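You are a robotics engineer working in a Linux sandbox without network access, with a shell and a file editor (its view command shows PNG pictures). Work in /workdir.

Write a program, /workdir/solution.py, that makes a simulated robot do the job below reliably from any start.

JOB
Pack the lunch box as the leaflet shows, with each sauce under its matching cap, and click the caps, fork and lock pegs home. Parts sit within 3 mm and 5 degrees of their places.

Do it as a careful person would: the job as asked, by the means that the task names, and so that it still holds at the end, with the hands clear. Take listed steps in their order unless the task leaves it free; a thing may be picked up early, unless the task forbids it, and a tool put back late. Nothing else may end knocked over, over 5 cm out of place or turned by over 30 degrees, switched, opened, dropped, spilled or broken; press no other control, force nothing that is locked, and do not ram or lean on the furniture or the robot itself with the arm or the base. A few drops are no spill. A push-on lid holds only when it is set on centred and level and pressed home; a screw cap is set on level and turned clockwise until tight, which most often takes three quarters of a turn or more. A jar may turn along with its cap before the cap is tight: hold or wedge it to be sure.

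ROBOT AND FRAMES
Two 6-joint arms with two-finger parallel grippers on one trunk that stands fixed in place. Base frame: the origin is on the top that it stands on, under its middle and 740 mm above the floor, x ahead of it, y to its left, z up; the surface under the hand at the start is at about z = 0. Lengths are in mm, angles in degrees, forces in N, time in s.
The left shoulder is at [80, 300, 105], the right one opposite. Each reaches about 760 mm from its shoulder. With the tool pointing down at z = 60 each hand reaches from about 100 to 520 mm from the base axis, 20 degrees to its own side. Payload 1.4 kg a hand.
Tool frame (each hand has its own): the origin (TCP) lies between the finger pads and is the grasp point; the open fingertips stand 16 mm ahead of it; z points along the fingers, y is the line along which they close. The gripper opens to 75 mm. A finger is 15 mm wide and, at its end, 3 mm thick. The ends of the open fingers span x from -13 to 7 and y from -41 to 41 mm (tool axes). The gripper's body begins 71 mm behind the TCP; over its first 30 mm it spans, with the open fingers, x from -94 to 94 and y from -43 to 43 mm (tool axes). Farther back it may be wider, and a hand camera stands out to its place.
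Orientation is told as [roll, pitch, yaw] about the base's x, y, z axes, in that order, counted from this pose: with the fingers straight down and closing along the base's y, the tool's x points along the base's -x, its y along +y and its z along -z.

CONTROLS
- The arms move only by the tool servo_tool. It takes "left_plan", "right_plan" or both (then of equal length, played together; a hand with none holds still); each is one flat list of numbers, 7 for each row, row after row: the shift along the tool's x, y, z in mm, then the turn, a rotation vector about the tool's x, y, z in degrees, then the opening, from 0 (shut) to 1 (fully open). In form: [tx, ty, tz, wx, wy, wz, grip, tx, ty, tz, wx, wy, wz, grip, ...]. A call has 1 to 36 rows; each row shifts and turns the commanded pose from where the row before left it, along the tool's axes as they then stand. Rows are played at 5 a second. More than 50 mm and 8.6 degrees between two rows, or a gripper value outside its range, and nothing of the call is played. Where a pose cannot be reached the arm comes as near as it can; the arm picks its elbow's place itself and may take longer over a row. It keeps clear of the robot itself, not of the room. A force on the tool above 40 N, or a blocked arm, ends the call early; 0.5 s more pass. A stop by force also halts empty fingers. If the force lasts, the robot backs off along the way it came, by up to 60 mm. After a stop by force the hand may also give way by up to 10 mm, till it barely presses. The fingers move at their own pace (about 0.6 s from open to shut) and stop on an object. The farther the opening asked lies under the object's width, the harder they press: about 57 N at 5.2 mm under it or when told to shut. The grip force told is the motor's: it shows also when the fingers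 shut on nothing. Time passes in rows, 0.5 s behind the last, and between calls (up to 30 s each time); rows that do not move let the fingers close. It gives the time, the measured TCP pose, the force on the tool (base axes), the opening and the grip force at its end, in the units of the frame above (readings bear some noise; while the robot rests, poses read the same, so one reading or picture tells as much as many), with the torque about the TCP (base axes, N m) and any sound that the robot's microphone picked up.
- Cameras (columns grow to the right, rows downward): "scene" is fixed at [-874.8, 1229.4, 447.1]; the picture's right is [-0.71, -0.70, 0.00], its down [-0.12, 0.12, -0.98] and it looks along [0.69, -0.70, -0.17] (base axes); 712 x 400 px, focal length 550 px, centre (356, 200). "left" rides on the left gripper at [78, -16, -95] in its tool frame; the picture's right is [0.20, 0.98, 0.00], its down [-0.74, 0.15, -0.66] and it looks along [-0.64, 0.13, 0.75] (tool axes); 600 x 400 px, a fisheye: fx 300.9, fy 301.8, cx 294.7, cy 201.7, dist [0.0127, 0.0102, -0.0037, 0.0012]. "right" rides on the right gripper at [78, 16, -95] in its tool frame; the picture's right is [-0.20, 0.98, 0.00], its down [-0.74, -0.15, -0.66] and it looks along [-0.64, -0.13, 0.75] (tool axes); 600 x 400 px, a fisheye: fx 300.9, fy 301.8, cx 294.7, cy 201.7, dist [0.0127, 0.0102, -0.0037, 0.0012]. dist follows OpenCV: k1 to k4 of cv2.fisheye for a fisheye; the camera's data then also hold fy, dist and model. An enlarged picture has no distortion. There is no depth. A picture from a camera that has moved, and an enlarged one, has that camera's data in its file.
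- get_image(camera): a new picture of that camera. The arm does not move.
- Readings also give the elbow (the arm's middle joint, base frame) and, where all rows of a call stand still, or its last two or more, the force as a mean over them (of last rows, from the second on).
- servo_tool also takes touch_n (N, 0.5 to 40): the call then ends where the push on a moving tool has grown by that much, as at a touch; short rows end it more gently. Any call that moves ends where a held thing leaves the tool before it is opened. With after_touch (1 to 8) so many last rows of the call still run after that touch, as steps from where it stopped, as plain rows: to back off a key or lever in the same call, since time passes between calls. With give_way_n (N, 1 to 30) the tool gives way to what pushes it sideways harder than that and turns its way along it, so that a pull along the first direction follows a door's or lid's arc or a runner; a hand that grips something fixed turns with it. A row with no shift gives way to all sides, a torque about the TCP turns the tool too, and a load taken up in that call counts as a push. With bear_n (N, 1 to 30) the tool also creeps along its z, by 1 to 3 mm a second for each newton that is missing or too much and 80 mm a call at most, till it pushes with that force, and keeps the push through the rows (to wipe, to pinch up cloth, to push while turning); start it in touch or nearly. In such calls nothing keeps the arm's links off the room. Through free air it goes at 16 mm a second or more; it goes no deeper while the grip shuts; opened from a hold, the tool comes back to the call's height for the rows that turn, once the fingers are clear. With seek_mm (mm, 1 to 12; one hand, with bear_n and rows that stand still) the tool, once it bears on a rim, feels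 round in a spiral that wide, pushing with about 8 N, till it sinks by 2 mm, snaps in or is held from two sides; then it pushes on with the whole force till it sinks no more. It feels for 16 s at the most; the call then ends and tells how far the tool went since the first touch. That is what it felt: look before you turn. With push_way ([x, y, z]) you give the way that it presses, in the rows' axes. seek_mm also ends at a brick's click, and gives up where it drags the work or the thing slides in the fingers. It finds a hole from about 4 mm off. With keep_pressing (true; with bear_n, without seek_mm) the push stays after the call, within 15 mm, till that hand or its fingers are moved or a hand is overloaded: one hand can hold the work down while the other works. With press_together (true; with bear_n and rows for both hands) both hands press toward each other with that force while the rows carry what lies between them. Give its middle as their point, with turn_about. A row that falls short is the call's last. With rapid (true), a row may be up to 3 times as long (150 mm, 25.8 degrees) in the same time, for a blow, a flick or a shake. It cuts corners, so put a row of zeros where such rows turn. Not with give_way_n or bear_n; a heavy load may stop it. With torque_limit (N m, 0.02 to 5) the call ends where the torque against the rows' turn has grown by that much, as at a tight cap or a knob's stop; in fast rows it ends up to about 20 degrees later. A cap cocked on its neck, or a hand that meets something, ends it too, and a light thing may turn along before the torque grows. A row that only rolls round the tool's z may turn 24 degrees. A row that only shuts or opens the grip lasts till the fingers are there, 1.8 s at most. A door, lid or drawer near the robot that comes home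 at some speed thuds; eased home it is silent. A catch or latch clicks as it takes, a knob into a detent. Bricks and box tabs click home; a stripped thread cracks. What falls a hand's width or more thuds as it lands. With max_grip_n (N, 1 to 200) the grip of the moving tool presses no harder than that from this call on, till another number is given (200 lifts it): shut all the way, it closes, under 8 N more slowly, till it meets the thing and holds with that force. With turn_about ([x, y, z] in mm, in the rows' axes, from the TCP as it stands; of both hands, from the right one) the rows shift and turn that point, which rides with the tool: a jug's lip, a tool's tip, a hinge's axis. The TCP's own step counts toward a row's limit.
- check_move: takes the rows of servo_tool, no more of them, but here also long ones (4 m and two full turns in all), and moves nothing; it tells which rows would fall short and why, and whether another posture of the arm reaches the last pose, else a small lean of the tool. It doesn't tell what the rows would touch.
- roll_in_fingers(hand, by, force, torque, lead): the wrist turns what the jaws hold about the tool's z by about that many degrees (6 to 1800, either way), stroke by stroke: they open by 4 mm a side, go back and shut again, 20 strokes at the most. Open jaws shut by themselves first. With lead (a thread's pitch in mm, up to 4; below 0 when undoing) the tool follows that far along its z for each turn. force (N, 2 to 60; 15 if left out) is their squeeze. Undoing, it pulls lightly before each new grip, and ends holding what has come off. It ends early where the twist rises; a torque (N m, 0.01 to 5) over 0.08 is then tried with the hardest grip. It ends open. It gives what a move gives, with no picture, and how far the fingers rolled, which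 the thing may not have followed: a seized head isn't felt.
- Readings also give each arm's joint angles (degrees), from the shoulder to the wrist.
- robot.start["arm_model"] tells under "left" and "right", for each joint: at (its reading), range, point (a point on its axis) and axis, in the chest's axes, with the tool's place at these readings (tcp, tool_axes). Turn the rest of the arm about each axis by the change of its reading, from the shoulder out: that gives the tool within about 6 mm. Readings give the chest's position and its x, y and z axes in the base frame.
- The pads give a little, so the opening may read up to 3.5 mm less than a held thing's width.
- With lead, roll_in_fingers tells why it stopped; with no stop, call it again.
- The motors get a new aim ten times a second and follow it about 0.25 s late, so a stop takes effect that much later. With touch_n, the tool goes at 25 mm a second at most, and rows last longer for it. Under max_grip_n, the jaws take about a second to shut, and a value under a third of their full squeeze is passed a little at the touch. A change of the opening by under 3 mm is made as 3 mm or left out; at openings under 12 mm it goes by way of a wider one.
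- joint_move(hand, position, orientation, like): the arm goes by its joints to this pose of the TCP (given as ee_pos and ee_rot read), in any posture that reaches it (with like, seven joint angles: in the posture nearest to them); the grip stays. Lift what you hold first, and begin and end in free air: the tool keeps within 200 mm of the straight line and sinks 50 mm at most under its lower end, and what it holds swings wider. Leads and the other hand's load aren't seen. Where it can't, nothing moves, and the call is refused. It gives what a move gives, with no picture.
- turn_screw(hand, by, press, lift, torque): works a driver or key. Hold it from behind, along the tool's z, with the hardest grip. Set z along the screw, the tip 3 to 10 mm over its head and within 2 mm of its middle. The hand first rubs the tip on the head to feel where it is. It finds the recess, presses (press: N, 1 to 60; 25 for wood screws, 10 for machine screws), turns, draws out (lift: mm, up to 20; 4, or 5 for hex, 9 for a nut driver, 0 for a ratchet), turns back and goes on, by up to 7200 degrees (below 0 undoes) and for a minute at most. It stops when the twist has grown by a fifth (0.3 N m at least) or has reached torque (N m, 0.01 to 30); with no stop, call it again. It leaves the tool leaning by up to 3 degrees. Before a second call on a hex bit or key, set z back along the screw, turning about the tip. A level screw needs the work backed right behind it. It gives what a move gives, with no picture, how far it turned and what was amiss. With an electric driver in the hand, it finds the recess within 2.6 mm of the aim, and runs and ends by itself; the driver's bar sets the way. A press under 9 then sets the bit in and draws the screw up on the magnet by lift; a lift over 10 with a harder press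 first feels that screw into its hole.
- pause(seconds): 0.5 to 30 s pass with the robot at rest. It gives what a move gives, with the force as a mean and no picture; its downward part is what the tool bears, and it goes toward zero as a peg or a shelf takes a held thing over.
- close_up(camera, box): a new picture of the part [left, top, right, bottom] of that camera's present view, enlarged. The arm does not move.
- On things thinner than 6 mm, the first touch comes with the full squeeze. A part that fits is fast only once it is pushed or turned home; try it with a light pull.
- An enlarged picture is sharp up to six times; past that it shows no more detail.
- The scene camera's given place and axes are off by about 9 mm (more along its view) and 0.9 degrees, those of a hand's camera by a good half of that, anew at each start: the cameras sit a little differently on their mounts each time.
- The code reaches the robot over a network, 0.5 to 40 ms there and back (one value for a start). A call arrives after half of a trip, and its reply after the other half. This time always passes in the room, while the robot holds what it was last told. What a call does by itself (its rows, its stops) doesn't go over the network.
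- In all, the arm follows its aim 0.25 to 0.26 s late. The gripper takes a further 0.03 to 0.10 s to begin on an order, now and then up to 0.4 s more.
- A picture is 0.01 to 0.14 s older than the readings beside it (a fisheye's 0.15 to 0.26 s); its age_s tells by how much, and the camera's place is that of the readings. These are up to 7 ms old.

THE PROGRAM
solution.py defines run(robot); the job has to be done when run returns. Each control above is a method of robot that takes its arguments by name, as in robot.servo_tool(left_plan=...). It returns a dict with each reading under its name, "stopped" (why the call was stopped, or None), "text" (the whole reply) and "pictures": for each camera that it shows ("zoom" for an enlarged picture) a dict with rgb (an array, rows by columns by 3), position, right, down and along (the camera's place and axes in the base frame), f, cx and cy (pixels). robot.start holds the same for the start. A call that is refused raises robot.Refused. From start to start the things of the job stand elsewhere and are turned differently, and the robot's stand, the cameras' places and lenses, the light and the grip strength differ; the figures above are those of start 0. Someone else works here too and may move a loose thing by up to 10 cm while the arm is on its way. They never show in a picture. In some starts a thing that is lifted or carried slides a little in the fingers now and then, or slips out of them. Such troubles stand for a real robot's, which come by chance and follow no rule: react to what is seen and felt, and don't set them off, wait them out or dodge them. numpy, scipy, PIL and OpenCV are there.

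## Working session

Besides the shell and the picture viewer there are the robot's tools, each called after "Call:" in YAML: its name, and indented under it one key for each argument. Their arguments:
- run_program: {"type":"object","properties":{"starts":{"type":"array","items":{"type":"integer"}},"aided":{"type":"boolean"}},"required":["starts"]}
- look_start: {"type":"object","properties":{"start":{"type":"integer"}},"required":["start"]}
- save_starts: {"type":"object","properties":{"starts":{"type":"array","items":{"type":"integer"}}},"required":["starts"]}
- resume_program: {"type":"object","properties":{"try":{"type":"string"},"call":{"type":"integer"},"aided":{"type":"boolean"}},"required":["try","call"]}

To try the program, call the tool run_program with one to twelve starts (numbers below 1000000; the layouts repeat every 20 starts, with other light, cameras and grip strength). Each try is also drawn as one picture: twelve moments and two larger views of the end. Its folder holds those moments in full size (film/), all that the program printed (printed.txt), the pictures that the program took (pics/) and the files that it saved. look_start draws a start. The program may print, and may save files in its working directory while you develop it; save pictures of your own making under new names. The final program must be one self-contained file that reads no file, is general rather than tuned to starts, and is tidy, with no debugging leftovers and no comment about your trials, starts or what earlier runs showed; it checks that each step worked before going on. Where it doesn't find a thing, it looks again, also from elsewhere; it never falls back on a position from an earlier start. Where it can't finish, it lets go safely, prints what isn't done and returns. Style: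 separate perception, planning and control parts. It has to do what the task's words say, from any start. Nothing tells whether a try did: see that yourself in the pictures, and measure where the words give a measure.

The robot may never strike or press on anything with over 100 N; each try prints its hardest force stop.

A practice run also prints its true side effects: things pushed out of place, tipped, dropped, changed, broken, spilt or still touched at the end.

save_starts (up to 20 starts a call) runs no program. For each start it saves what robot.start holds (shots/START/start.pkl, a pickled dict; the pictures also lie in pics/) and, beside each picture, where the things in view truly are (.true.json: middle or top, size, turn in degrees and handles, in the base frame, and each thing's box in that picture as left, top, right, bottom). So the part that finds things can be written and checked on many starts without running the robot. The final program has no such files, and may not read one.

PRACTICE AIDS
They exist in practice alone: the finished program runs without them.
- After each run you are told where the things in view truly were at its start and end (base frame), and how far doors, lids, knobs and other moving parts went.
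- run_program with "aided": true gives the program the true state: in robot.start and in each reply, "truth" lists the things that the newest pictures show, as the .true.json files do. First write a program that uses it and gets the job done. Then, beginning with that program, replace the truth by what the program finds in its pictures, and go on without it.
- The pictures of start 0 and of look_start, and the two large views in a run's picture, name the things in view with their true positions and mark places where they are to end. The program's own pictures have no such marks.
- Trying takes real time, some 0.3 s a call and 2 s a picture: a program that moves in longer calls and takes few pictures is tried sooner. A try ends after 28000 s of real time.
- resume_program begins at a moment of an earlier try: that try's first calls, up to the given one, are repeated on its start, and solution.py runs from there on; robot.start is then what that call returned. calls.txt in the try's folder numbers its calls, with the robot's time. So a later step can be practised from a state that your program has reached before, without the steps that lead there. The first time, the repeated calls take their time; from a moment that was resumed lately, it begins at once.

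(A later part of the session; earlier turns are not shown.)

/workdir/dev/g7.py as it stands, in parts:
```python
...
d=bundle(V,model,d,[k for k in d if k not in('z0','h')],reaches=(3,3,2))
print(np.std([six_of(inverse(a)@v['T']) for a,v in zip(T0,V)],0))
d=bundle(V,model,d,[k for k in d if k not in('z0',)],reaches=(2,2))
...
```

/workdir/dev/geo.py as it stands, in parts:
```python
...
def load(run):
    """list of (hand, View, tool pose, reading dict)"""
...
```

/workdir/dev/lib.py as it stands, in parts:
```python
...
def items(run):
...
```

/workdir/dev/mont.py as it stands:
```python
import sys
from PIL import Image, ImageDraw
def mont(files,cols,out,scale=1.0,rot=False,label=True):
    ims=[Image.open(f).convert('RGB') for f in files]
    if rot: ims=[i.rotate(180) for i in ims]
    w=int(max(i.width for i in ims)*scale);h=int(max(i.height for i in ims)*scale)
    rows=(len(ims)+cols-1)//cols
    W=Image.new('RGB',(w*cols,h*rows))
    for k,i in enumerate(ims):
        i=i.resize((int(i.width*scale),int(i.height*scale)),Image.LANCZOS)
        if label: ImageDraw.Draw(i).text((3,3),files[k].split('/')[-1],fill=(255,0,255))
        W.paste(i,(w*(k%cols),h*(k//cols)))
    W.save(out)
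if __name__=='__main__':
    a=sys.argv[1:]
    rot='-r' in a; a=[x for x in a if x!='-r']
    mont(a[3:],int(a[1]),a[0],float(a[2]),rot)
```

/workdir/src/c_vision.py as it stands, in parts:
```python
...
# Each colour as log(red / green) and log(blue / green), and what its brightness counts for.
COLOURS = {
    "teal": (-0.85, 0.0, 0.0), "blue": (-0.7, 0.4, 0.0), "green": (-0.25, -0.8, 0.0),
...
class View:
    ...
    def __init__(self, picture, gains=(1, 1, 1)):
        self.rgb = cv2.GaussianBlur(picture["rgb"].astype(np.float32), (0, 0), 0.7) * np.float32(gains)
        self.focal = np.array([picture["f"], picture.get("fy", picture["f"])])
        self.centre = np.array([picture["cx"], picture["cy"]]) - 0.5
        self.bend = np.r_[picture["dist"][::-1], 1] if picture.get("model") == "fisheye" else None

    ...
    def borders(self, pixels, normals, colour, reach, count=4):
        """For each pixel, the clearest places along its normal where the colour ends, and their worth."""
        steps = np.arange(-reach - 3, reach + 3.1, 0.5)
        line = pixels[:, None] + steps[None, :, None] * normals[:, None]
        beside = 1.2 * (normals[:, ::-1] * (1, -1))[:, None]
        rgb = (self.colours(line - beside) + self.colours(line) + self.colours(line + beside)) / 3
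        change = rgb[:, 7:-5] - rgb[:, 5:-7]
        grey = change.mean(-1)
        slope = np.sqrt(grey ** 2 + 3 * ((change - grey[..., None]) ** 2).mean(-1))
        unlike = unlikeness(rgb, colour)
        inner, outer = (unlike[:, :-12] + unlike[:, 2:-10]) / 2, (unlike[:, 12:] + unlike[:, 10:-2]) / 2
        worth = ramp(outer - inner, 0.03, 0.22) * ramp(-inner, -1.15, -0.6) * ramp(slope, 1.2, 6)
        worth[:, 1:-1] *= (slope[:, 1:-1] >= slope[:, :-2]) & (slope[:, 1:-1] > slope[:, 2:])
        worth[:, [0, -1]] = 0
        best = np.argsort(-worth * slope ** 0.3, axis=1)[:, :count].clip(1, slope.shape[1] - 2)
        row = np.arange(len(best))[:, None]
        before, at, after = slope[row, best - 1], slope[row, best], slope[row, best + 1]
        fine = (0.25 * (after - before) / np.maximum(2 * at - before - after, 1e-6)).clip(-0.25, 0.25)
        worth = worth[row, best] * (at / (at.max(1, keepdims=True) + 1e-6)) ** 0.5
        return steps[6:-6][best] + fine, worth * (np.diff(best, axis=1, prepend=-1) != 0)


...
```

View /workdir/pics/m.png

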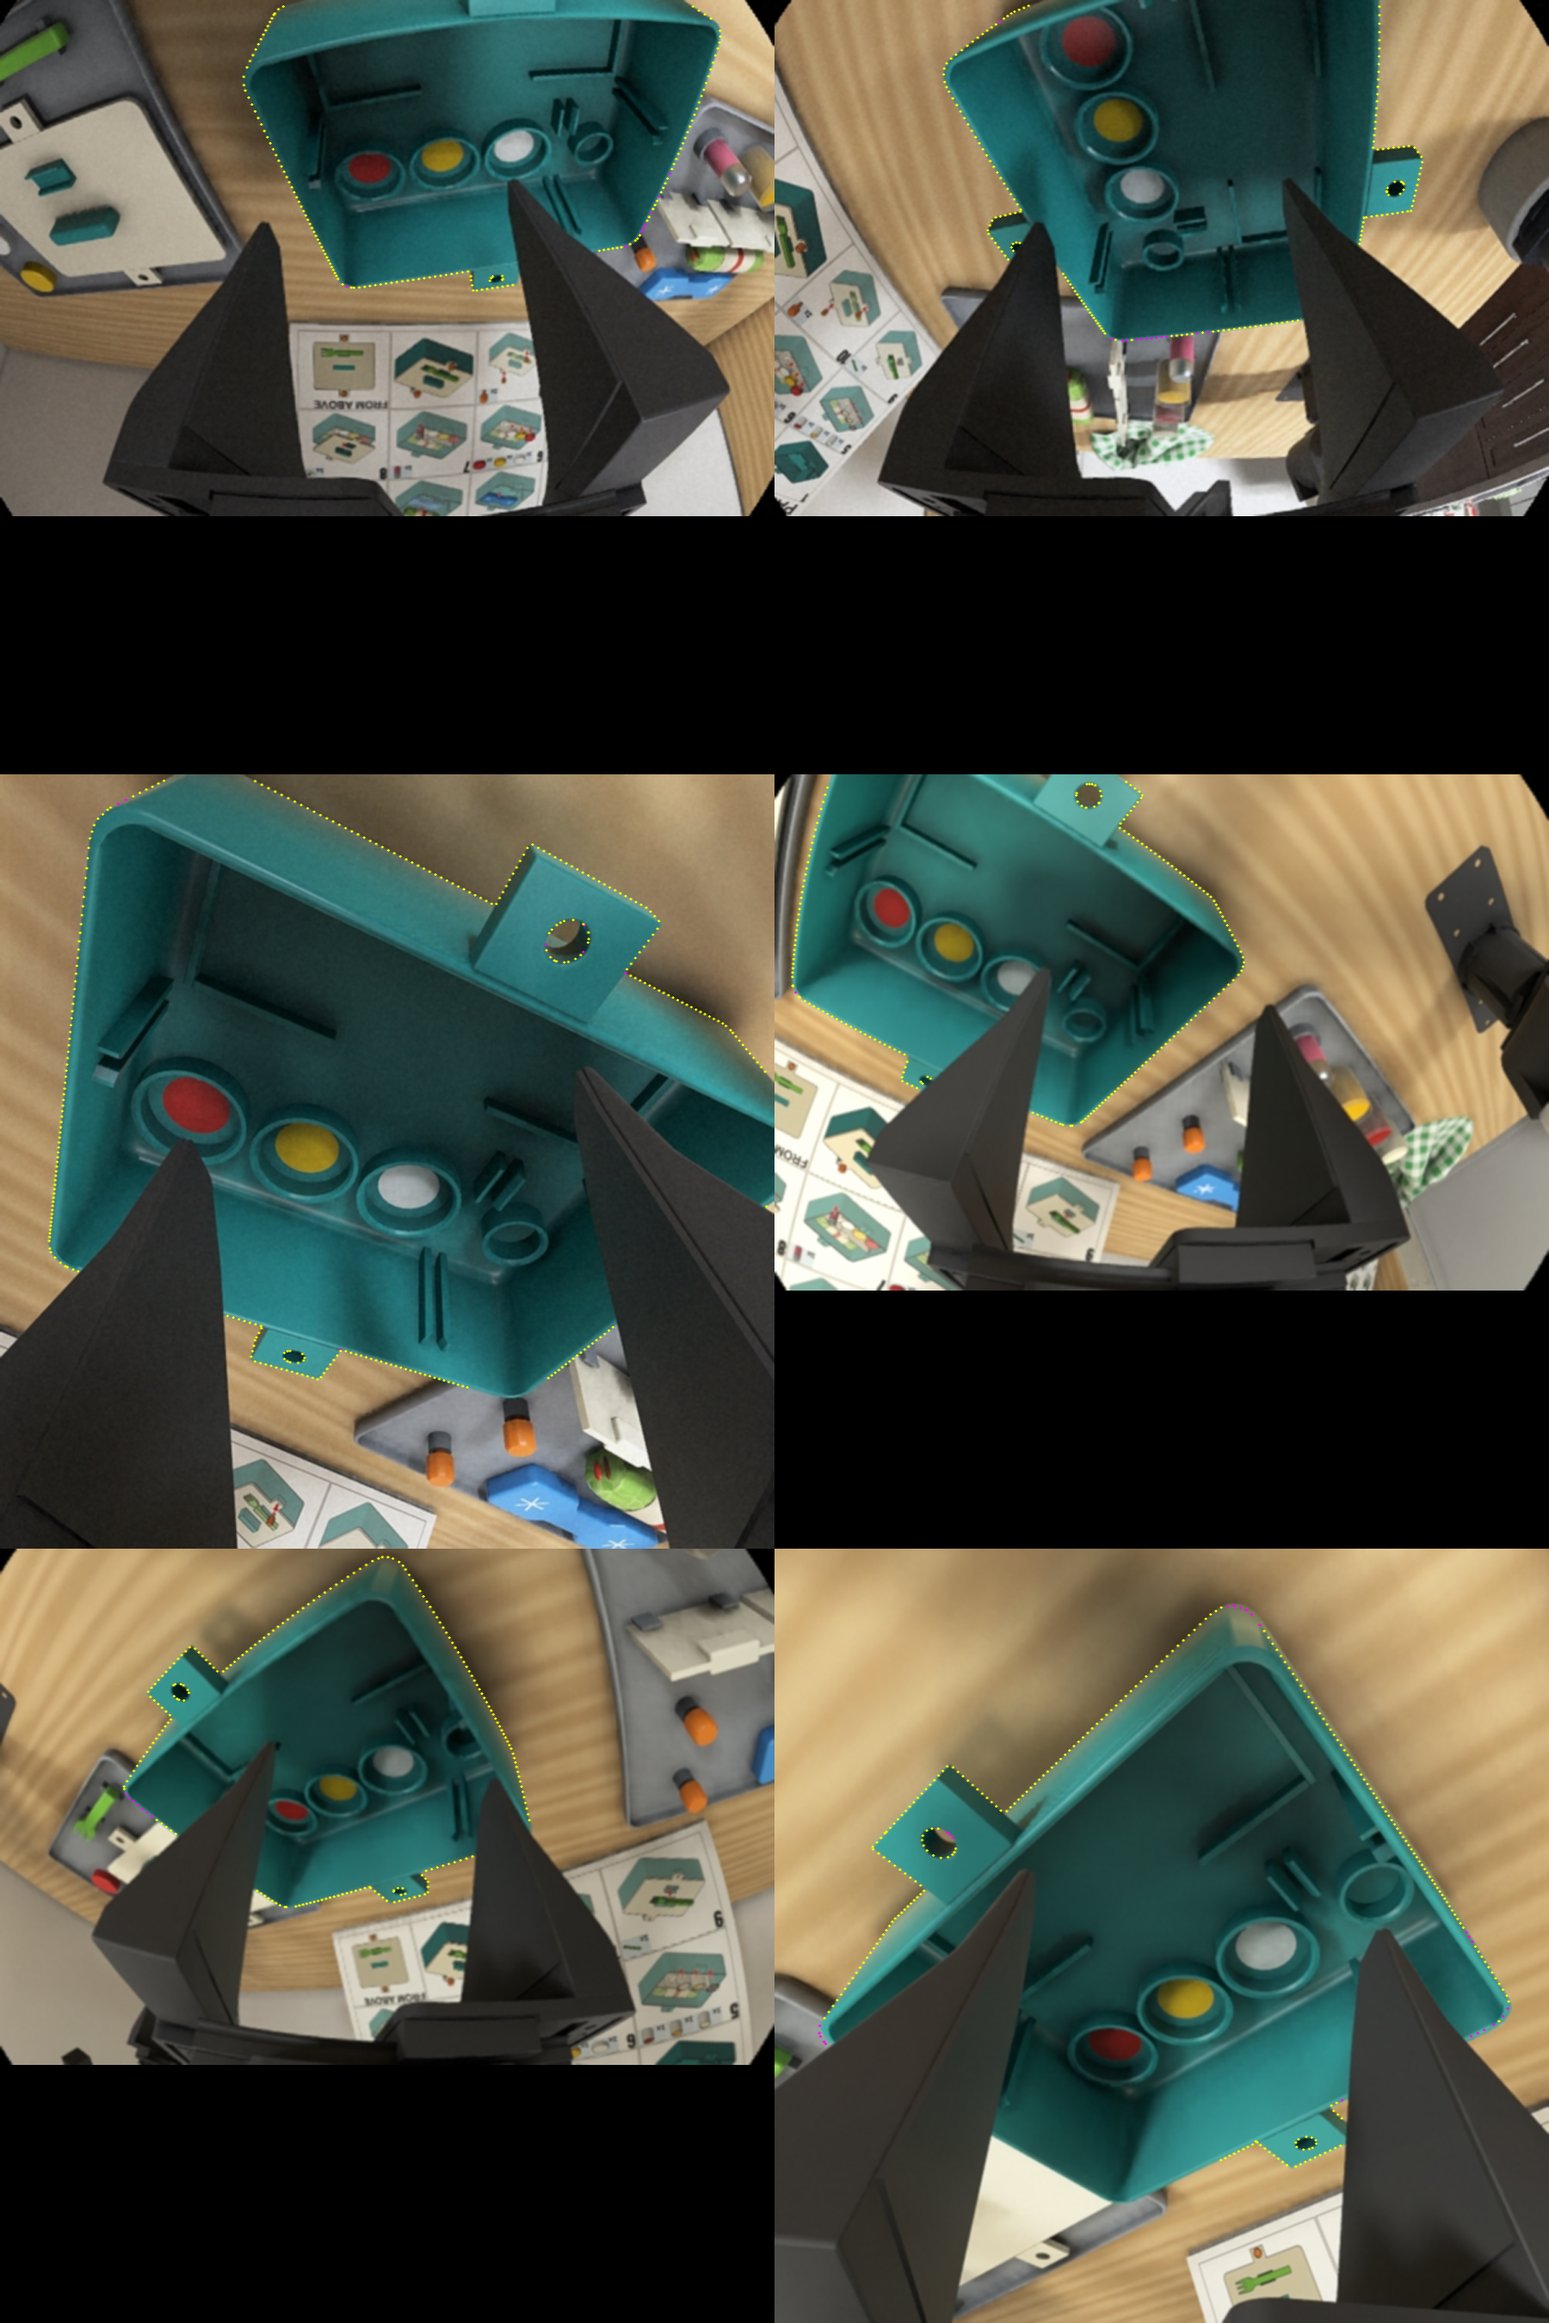

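```bash
cd /workdir/dev; python3 - <<'E'
s=open('../src/c_vision.py').read()
s=s.replace('''        self.rgb = cv2.GaussianBlur(picture["rgb"].astype(np.float32), (0, 0), 0.7) * np.float32(gains)
''','''        light = cv2.GaussianBlur(picture["rgb"].astype(np.float32) ** GAMMA, (0, 0), 0.7)
        self.rgb = light ** (1 / GAMMA) * np.float32(gains)
''')
s=s.replace('''        change = rgb[:, 7:-5] - rgb[:, 5:-7]
''','''        light = rgb ** GAMMA
        around = (light[:, :-12] + light[:, 12:]).mean(-1, keepdims=True) / 2 + 1
        change = (light[:, 7:-5] - light[:, 5:-7]) / (GAMMA * AROUND(around) ** (1 - 1 / GAMMA))
''')
s=s.replace("COLOURS = {","GAMMA = 1.0\nAROUND = lambda a: a.mean(1, keepdims=True)\nCOLOURS = {")
open('../src/c_vision.py','w').write(s)
s=open('g7.py').read()
s=s.replace("bb=1.3","bb=4.3").replace("hr=4.7","hr=4.4").replace("from g6","import lib\nlib.GAMMA=float(sys.argv[1])\nfrom g6")
s=s[:s.index("print(np.std")]
open('g7b.py','w').write(s)
E
for g in 1.0 1.6 2.2; do python3 g7b.py $g; done
```

```text
n 33322 med 0.111 p90 0.43 bx=94.90(0.03) by=74.88(0.03) bb=4.39(0.15) r=9.82(0.06) ty=74.95(0.03) tb=0.81(0.14) ew=14.78(0.02) ey=98.91(0.03) ez0=56.28(0.13) ez1=65.95(0.12) hr=4.31(0.02) hy=88.13(0.03)
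n 33370 med 0.096 p90 0.36 bx=94.84(0.03) by=74.85(0.03) bb=4.67(0.14) r=9.86(0.06) ty=74.96(0.02) tb=0.68(0.13) ew=14.83(0.02) ey=98.87(0.03) ez0=56.29(0.13) ez1=66.01(0.11) hr=4.41(0.01) hy=88.03(0.03)
n 33357 med 0.102 p90 0.37 bx=94.78(0.03) by=74.83(0.03) bb=4.88(0.14) r=9.89(0.06) ty=74.98(0.03) tb=0.64(0.13) ew=14.88(0.02) ey=98.85(0.03) ez0=56.28(0.13) ez1=66.02(0.11) hr=4.49(0.01) hy=87.96(0.03)
```

```bash
cd /workdir; python3 - <<'E'
import json,glob
S={}
for f in glob.glob('shots/*/pics/*.true.json'):
    for t in json.load(open(f))['things']: S.setdefault(t['name'],set()).add((tuple(t['size']),tuple(t['foot_top_z'])))
for k,v in S.items(): print(k,v if len(v)<4 else list(v)[:3])
E
python3 dev/mont.py pics/m.png 4 0.8 -r $(ls runs/007_start4/pics/*zoom.png | head -8) $(ls runs/006_start4/pics/*zoom.png | tail -4)
```

```text
lunch box {((190.0, 198.0, 66.0), (0.0, 66.0))}
ice pack {((156.0, 48.0, 16.0), (4.0, 21.0)), ((156.0, 48.0, 16.0), (4.0, 20.0))}
rolled lettuce wrap {((140.0, 36.0, 32.0), (4.0, 36.0)), ((140.0, 36.0, 32.0), (4.0, 37.0))}
long divider {((182.0, 12.0, 52.0), (4.0, 57.0)), ((182.0, 12.0, 52.0), (4.0, 56.0))}
short divider {((73.0, 12.0, 52.0), (4.0, 56.0))}
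ketchup pot {((36.0, 36.0, 44.0), (4.0, 48.0))}
mustard pot {((36.0, 36.0, 44.0), (4.0, 48.0))}
mayo pot {((36.0, 36.0, 44.0), (4.0, 48.0)), ((36.0, 36.0, 44.0), (4.0, 49.0)), ((36.0, 36.0, 44.0), (5.0, 49.0))}
lunch box lid {((190.0, 198.0, 31.0), (4.0, 35.0))}
red pot cap {((41.0, 41.0, 12.0), (4.0, 16.0))}
yellow pot cap {((41.0, 41.0, 12.0), (4.0, 16.0))}
white pot cap {((41.0, 41.0, 12.0), (4.0, 16.0))}
lunch fork {((128.0, 24.0, 11.0), (11.0, 22.0))}
lock peg {((18.0, 18.0, 30.0), (4.0, 34.0))}
first lunch tray {((290.0, 260.0, 18.0), (0.0, 19.0))}
mini shaker {((21.0, 21.0, 49.0), (4.0, 53.0))}
```

View /workdir/pics/m.png

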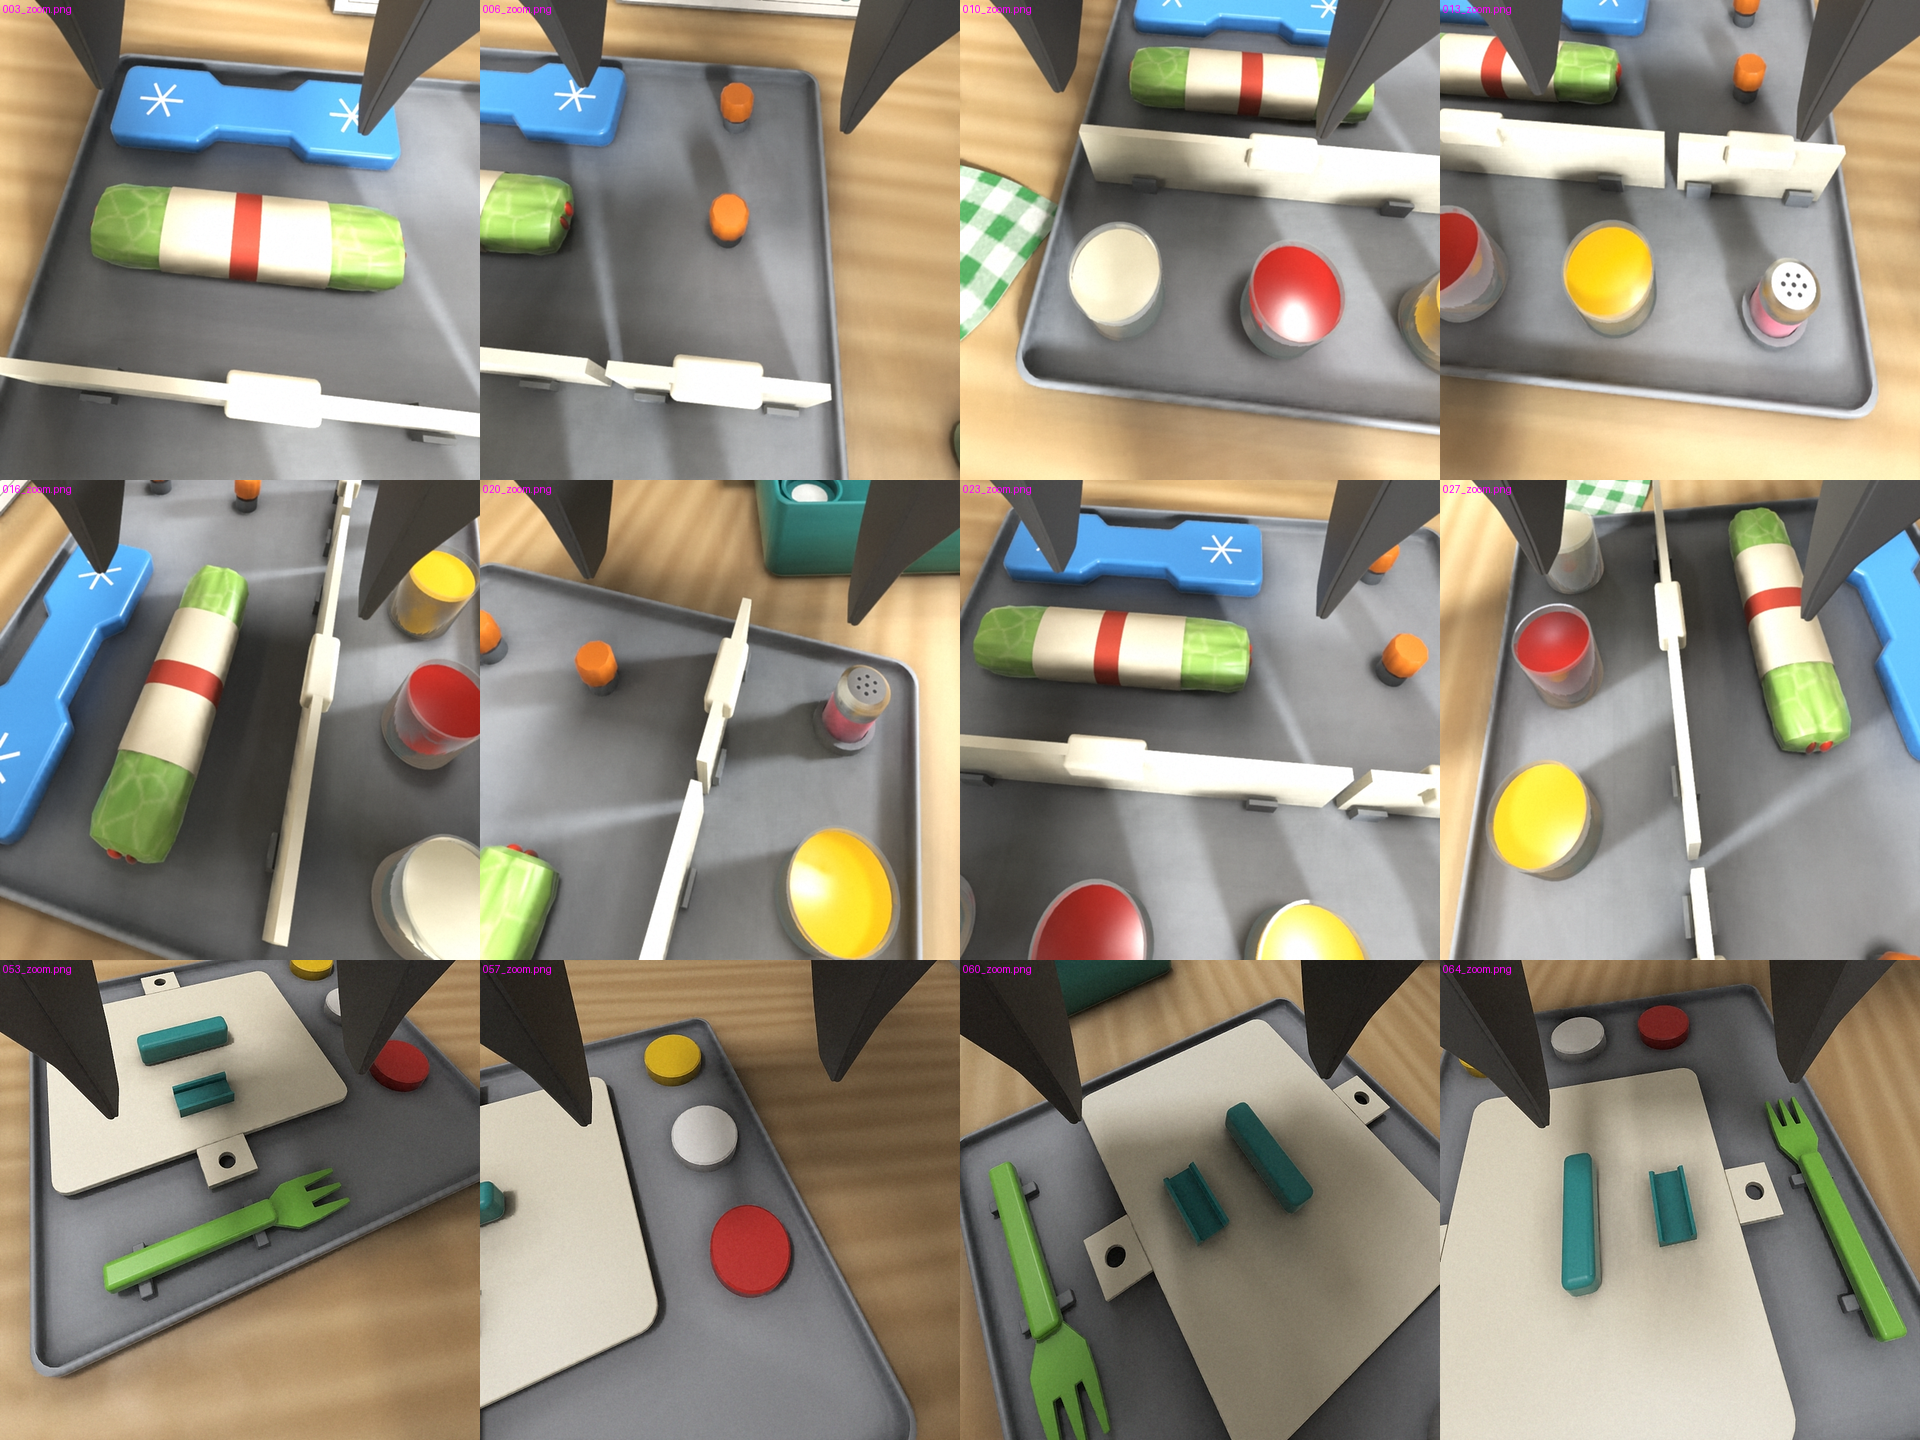

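```bash
cd /workdir && ls -la . src dev runs | head -120 && cat src/a_geometry.py
```

```text
.:
total 40
drwxr-xr-x  8 agent agent 4096 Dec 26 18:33 .
drwxr-xr-x 22 root  root  4096 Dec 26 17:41 ..
drwxr-xr-x  2 agent agent 4096 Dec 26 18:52 dev
drwxr-xr-x  2 agent agent 4096 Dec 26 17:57 pics
drwxr-xr-x 13 agent agent 4096 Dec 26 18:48 runs
drwxr-xr-x 22 agent agent 4096 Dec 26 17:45 shots
-rw-r--r--  1 agent agent 7091 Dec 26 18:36 solution.py
drwxr-xr-x  2 agent agent 4096 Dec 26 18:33 src
drwxr-xr-x  3 agent agent 4096 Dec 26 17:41 start0

dev:
total 448
drwxr-xr-x 2 agent agent   4096 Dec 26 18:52 .
drwxr-xr-x 8 agent agent   4096 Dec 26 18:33 ..
-rw-r--r-- 1 agent agent   4283 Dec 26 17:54 base.py
-rw-r--r-- 1 agent agent  11251 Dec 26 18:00 core.py
-rw-r--r-- 1 agent agent   1210 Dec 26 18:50 f1.py
-rw-r--r-- 1 agent agent   7335 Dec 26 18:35 fd.pkl
-rw-r--r-- 1 agent agent   1277 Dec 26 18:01 g1.py
-rw-r--r-- 1 agent agent    605 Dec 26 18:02 g2.py
-rw-r--r-- 1 agent agent   2888 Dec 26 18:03 g3.py
-rw-r--r-- 1 agent agent   2608 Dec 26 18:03 g4.py
-rw-r--r-- 1 agent agent   2897 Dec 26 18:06 g5.py
-rw-r--r-- 1 agent agent   2560 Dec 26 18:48 g6.py
-rw-r--r-- 1 agent agent   1489 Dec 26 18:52 g7.py
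-rw-r--r-- 1 agent agent   1312 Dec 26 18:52 g7b.py
-rw-r--r-- 1 agent agent   6106 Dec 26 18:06 geo.py
-rw-r--r-- 1 agent agent   1961 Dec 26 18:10 k1.py
-rw-r--r-- 1 agent agent 316934 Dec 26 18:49 k2.pkl
-rw-r--r-- 1 agent agent   2358 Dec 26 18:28 k2.py
-rw-r--r-- 1 agent agent    527 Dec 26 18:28 k3.py
-rw-r--r-- 1 agent agent   1386 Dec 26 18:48 k4.py
-rw-r--r-- 1 agent agent    453 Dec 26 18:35 k5.py
-rw-r--r-- 1 agent agent   2103 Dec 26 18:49 k6.py
-rw-r--r-- 1 agent agent    421 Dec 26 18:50 k7.py
-rw-r--r-- 1 agent agent   2863 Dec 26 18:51 k8.py
-rw-r--r-- 1 agent agent   1553 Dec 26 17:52 kin0.py
-rw-r--r-- 1 agent agent   5448 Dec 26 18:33 lib.py
-rw-r--r-- 1 agent agent    748 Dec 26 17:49 mont.py
-rw-r--r-- 1 agent agent    381 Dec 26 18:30 t1.py
-rw-r--r-- 1 agent agent   1050 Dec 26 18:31 t2.py

runs:
total 52
drwxr-xr-x 13 agent agent 4096 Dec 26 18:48 .
drwxr-xr-x  8 agent agent 4096 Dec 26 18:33 ..
drwxr-xr-x  3 agent agent 4096 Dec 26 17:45 002_start1
drwxr-xr-x  4 agent agent 4096 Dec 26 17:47 003_start4
drwxr-xr-x  3 agent agent 4096 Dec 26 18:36 004_start4
drwxr-xr-x  3 agent agent 4096 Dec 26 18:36 005_start4
drwxr-xr-x  3 agent agent 4096 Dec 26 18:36 006_start4
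drwxr-xr-x  3 agent agent 4096 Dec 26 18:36 007_start4
drwxr-xr-x  3 agent agent 4096 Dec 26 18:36 008_start15
drwxr-xr-x  4 agent agent 4096 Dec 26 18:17 009_start4
drwxr-xr-x  3 agent agent 4096 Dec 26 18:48 011_start13
drwxr-xr-x  3 agent agent 4096 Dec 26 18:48 011_start16
drwxr-xr-x  3 agent agent 4096 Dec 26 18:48 011_start4

src:
total 28
drwxr-xr-x 2 agent agent  4096 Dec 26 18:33 .
drwxr-xr-x 8 agent agent  4096 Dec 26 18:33 ..
-rw-r--r-- 1 agent agent  6289 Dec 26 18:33 a_geometry.py
-rw-r--r-- 1 agent agent 10442 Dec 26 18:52 c_vision.py
"""Packs the lunch box as its leaflet shows.

Lengths are in mm, angles in degrees and forces in N. A pose is a 4 x 4 matrix.
The file has five parts: geometry and models, perception, planning, control, and the job.
"""
from dataclasses import dataclass, field

import cv2
import numpy as np
from scipy.linalg import block_diag
from scipy.spatial import ConvexHull
from scipy.spatial.transform import Rotation

# ======================================================================================
# Geometry
# ======================================================================================


def turn(vector):
    """Rotation matrix of a rotation vector."""
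    return cv2.Rodrigues(np.radians(np.asarray(vector, float)))[0]


def turn_of(matrix):
    """Rotation vector of a rotation matrix."""
    return np.degrees(Rotation.from_matrix(matrix).as_rotvec())


def pose(place=(0, 0, 0), axes=np.eye(3)):
    frame = np.eye(4)
    frame[:3, :3], frame[:3, 3] = axes, place
    return frame


def flat_pose(x, y, z, yaw=0.0):
    return pose((x, y, z), turn((0, 0, yaw)))


def pose_of(six):
    return pose(six[:3], turn(six[3:6]))


def six_of(frame):
    return np.r_[frame[:3, 3], turn_of(frame[:3, :3])]


def inverse(frame):
    return pose(-frame[:3, :3].T @ frame[:3, 3], frame[:3, :3].T)


def carry(frame, points):
    return np.asarray(points, float) @ frame[:3, :3].T + frame[:3, 3]


def shifted(frame, shift):
    """The pose moved along the base's axes."""
    return pose(frame[:3, 3] + shift, frame[:3, :3])


def yaw_of(frame):
    return np.degrees(np.arctan2(frame[1, 0], frame[0, 0]))


def tilt_of(frame):
    return np.degrees(np.arccos(np.clip(frame[2, 2], -1, 1)))


def wrap(angle, period=360.0):
    return (angle + period / 2) % period - period / 2


def ramp(value, low, high):
    return np.clip((value - low) / (high - low), 0, 1)


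def slopes(function, count, step=0.01):
    """Derivatives of a vector function of count numbers, at zero."""
    middle = function(np.zeros(count))
    return np.array([(function(row) - middle) / step for row in np.eye(count) * step]).T


class Solid:
    """A convex body, the hull of the given corners. One without a colour only hides things."""

    def __init__(self, corners, colour=None, flat=False):
        self.corners, self.colour, self.flat = np.asarray(corners, float), colour, flat
        hull = ConvexHull(self.corners)
        self.middle = self.corners[hull.vertices].mean(0)
        self.radius = np.linalg.norm(self.corners - self.middle, axis=1).max()
        self.faces = hull.equations
        self.planes = np.unique(hull.equations.round(5), axis=0)
        face, side = np.nonzero(np.arange(len(hull.simplices))[:, None] < hull.neighbors)
        self.between = np.c_[face, hull.neighbors[face, side]]
        self.edges = np.c_[hull.simplices[face, (side + 1) % 3], hull.simplices[face, (side + 2) % 3]]

    def moved(self, frame):
        return Solid(carry(frame, self.corners), self.colour, self.flat)

    def outline(self, eye, spacing):
        """Points on the outline seen from eye, spacing radians apart, and the outward way at each."""
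        front = self.faces[:, :3] @ eye + self.faces[:, 3] > 0
        edges = self.edges[front[self.between[:, 0]] != front[self.between[:, 1]]]
        if not len(edges):
            return np.zeros((0, 3)), np.zeros((0, 3))
        a, b = self.corners[edges[:, 0]] - eye, self.corners[edges[:, 1]] - eye
        out = np.cross(a, b)
        span = np.linalg.norm(out, axis=1)
        out *= (-np.sign(out @ (self.middle - eye)) / (span + 1e-9))[:, None]
        span = np.arctan2(span, (a * b).sum(1))
        ends = np.cumsum(span)
        at = np.arange(spacing / 2, ends[-1], spacing)
        edge = np.searchsorted(ends, at)
        share = ((ends[edge] - at) / span[edge])[:, None]
        return eye + a[edge] * share + b[edge] * (1 - share), out[edge]

    def entry(self, eye, points):
        """How far toward each point (1 at the point) a ray from eye enters; inf where it misses."""
        rays, centre = points - eye, self.middle - eye
        near_by = (rays @ centre) ** 2 >= (centre @ centre - self.radius ** 2) * (rays ** 2).sum(1)
        result = np.full(len(points), np.inf)
        if near_by.any():
            above = self.planes[:, :3] @ eye + self.planes[:, 3]
            rate = rays[near_by] @ self.planes[:, :3].T
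            cross = -above / np.where(np.abs(rate) < 1e-9, 1e-9, rate)
            near = np.where(rate < 0, cross, 0).max(1).clip(0)
            far = np.where(rate >= 0, cross, np.inf).min(1)
            result[near_by] = np.where(near < far, near, np.inf)
        return result

    def distance(self, points):
        """How far each point lies outside the farthest face; below zero inside."""
        return (points @ self.planes[:, :3].T + self.planes[:, 3]).max(1)


def level(ring, z):
    return np.c_[ring, np.full(len(ring), z)]


def rounded(x0, x1, y0, y1, radius):
    angles = np.linspace(0, np.pi / 2, 5)
    centres = [(x1 - radius, y1 - radius), (x0 + radius, y1 - radius),
               (x0 + radius, y0 + radius), (x1 - radius, y0 + radius)]
    return np.concatenate([centre + radius * np.c_[np.cos(angles + i * np.pi / 2), np.sin(angles + i * np.pi / 2)]
                           for i, centre in enumerate(centres)])


def block(x0, x1, y0, y1, z0, z1, colour=None, radius=0.0, bevel=0.0, flat=False):
    """An upright block with rounded corners and bevelled top and bottom edges."""
    (x0, x1), (y0, y1) = sorted((x0, x1)), sorted((y0, y1))
    rings = [level(rounded(x0 + cut, x1 - cut, y0 + cut, y1 - cut, max(radius - cut, 0)), z)
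             for cut, z in ((bevel, z0), (0, z0 + bevel), (0, z1 - bevel), (bevel, z1))]
    return Solid(np.concatenate(rings), colour, flat)


def lathe(profile, colour=None, x=0.0, y=0.0, flat=False):
    """An upright round body from pairs of radius and height."""
    angles = np.arange(28) * 2 * np.pi / 28
    ring = np.c_[np.cos(angles), np.sin(angles)]
    return Solid(np.concatenate([level((x, y) + radius * ring, z) for radius, z in profile]), colour, flat)


def disc(radius, z, colour, x=0.0, y=0.0):
    """A round patch on a level face."""
    return lathe([(radius, z - 0.05), (radius, z)], colour, x, y, flat=True)
```

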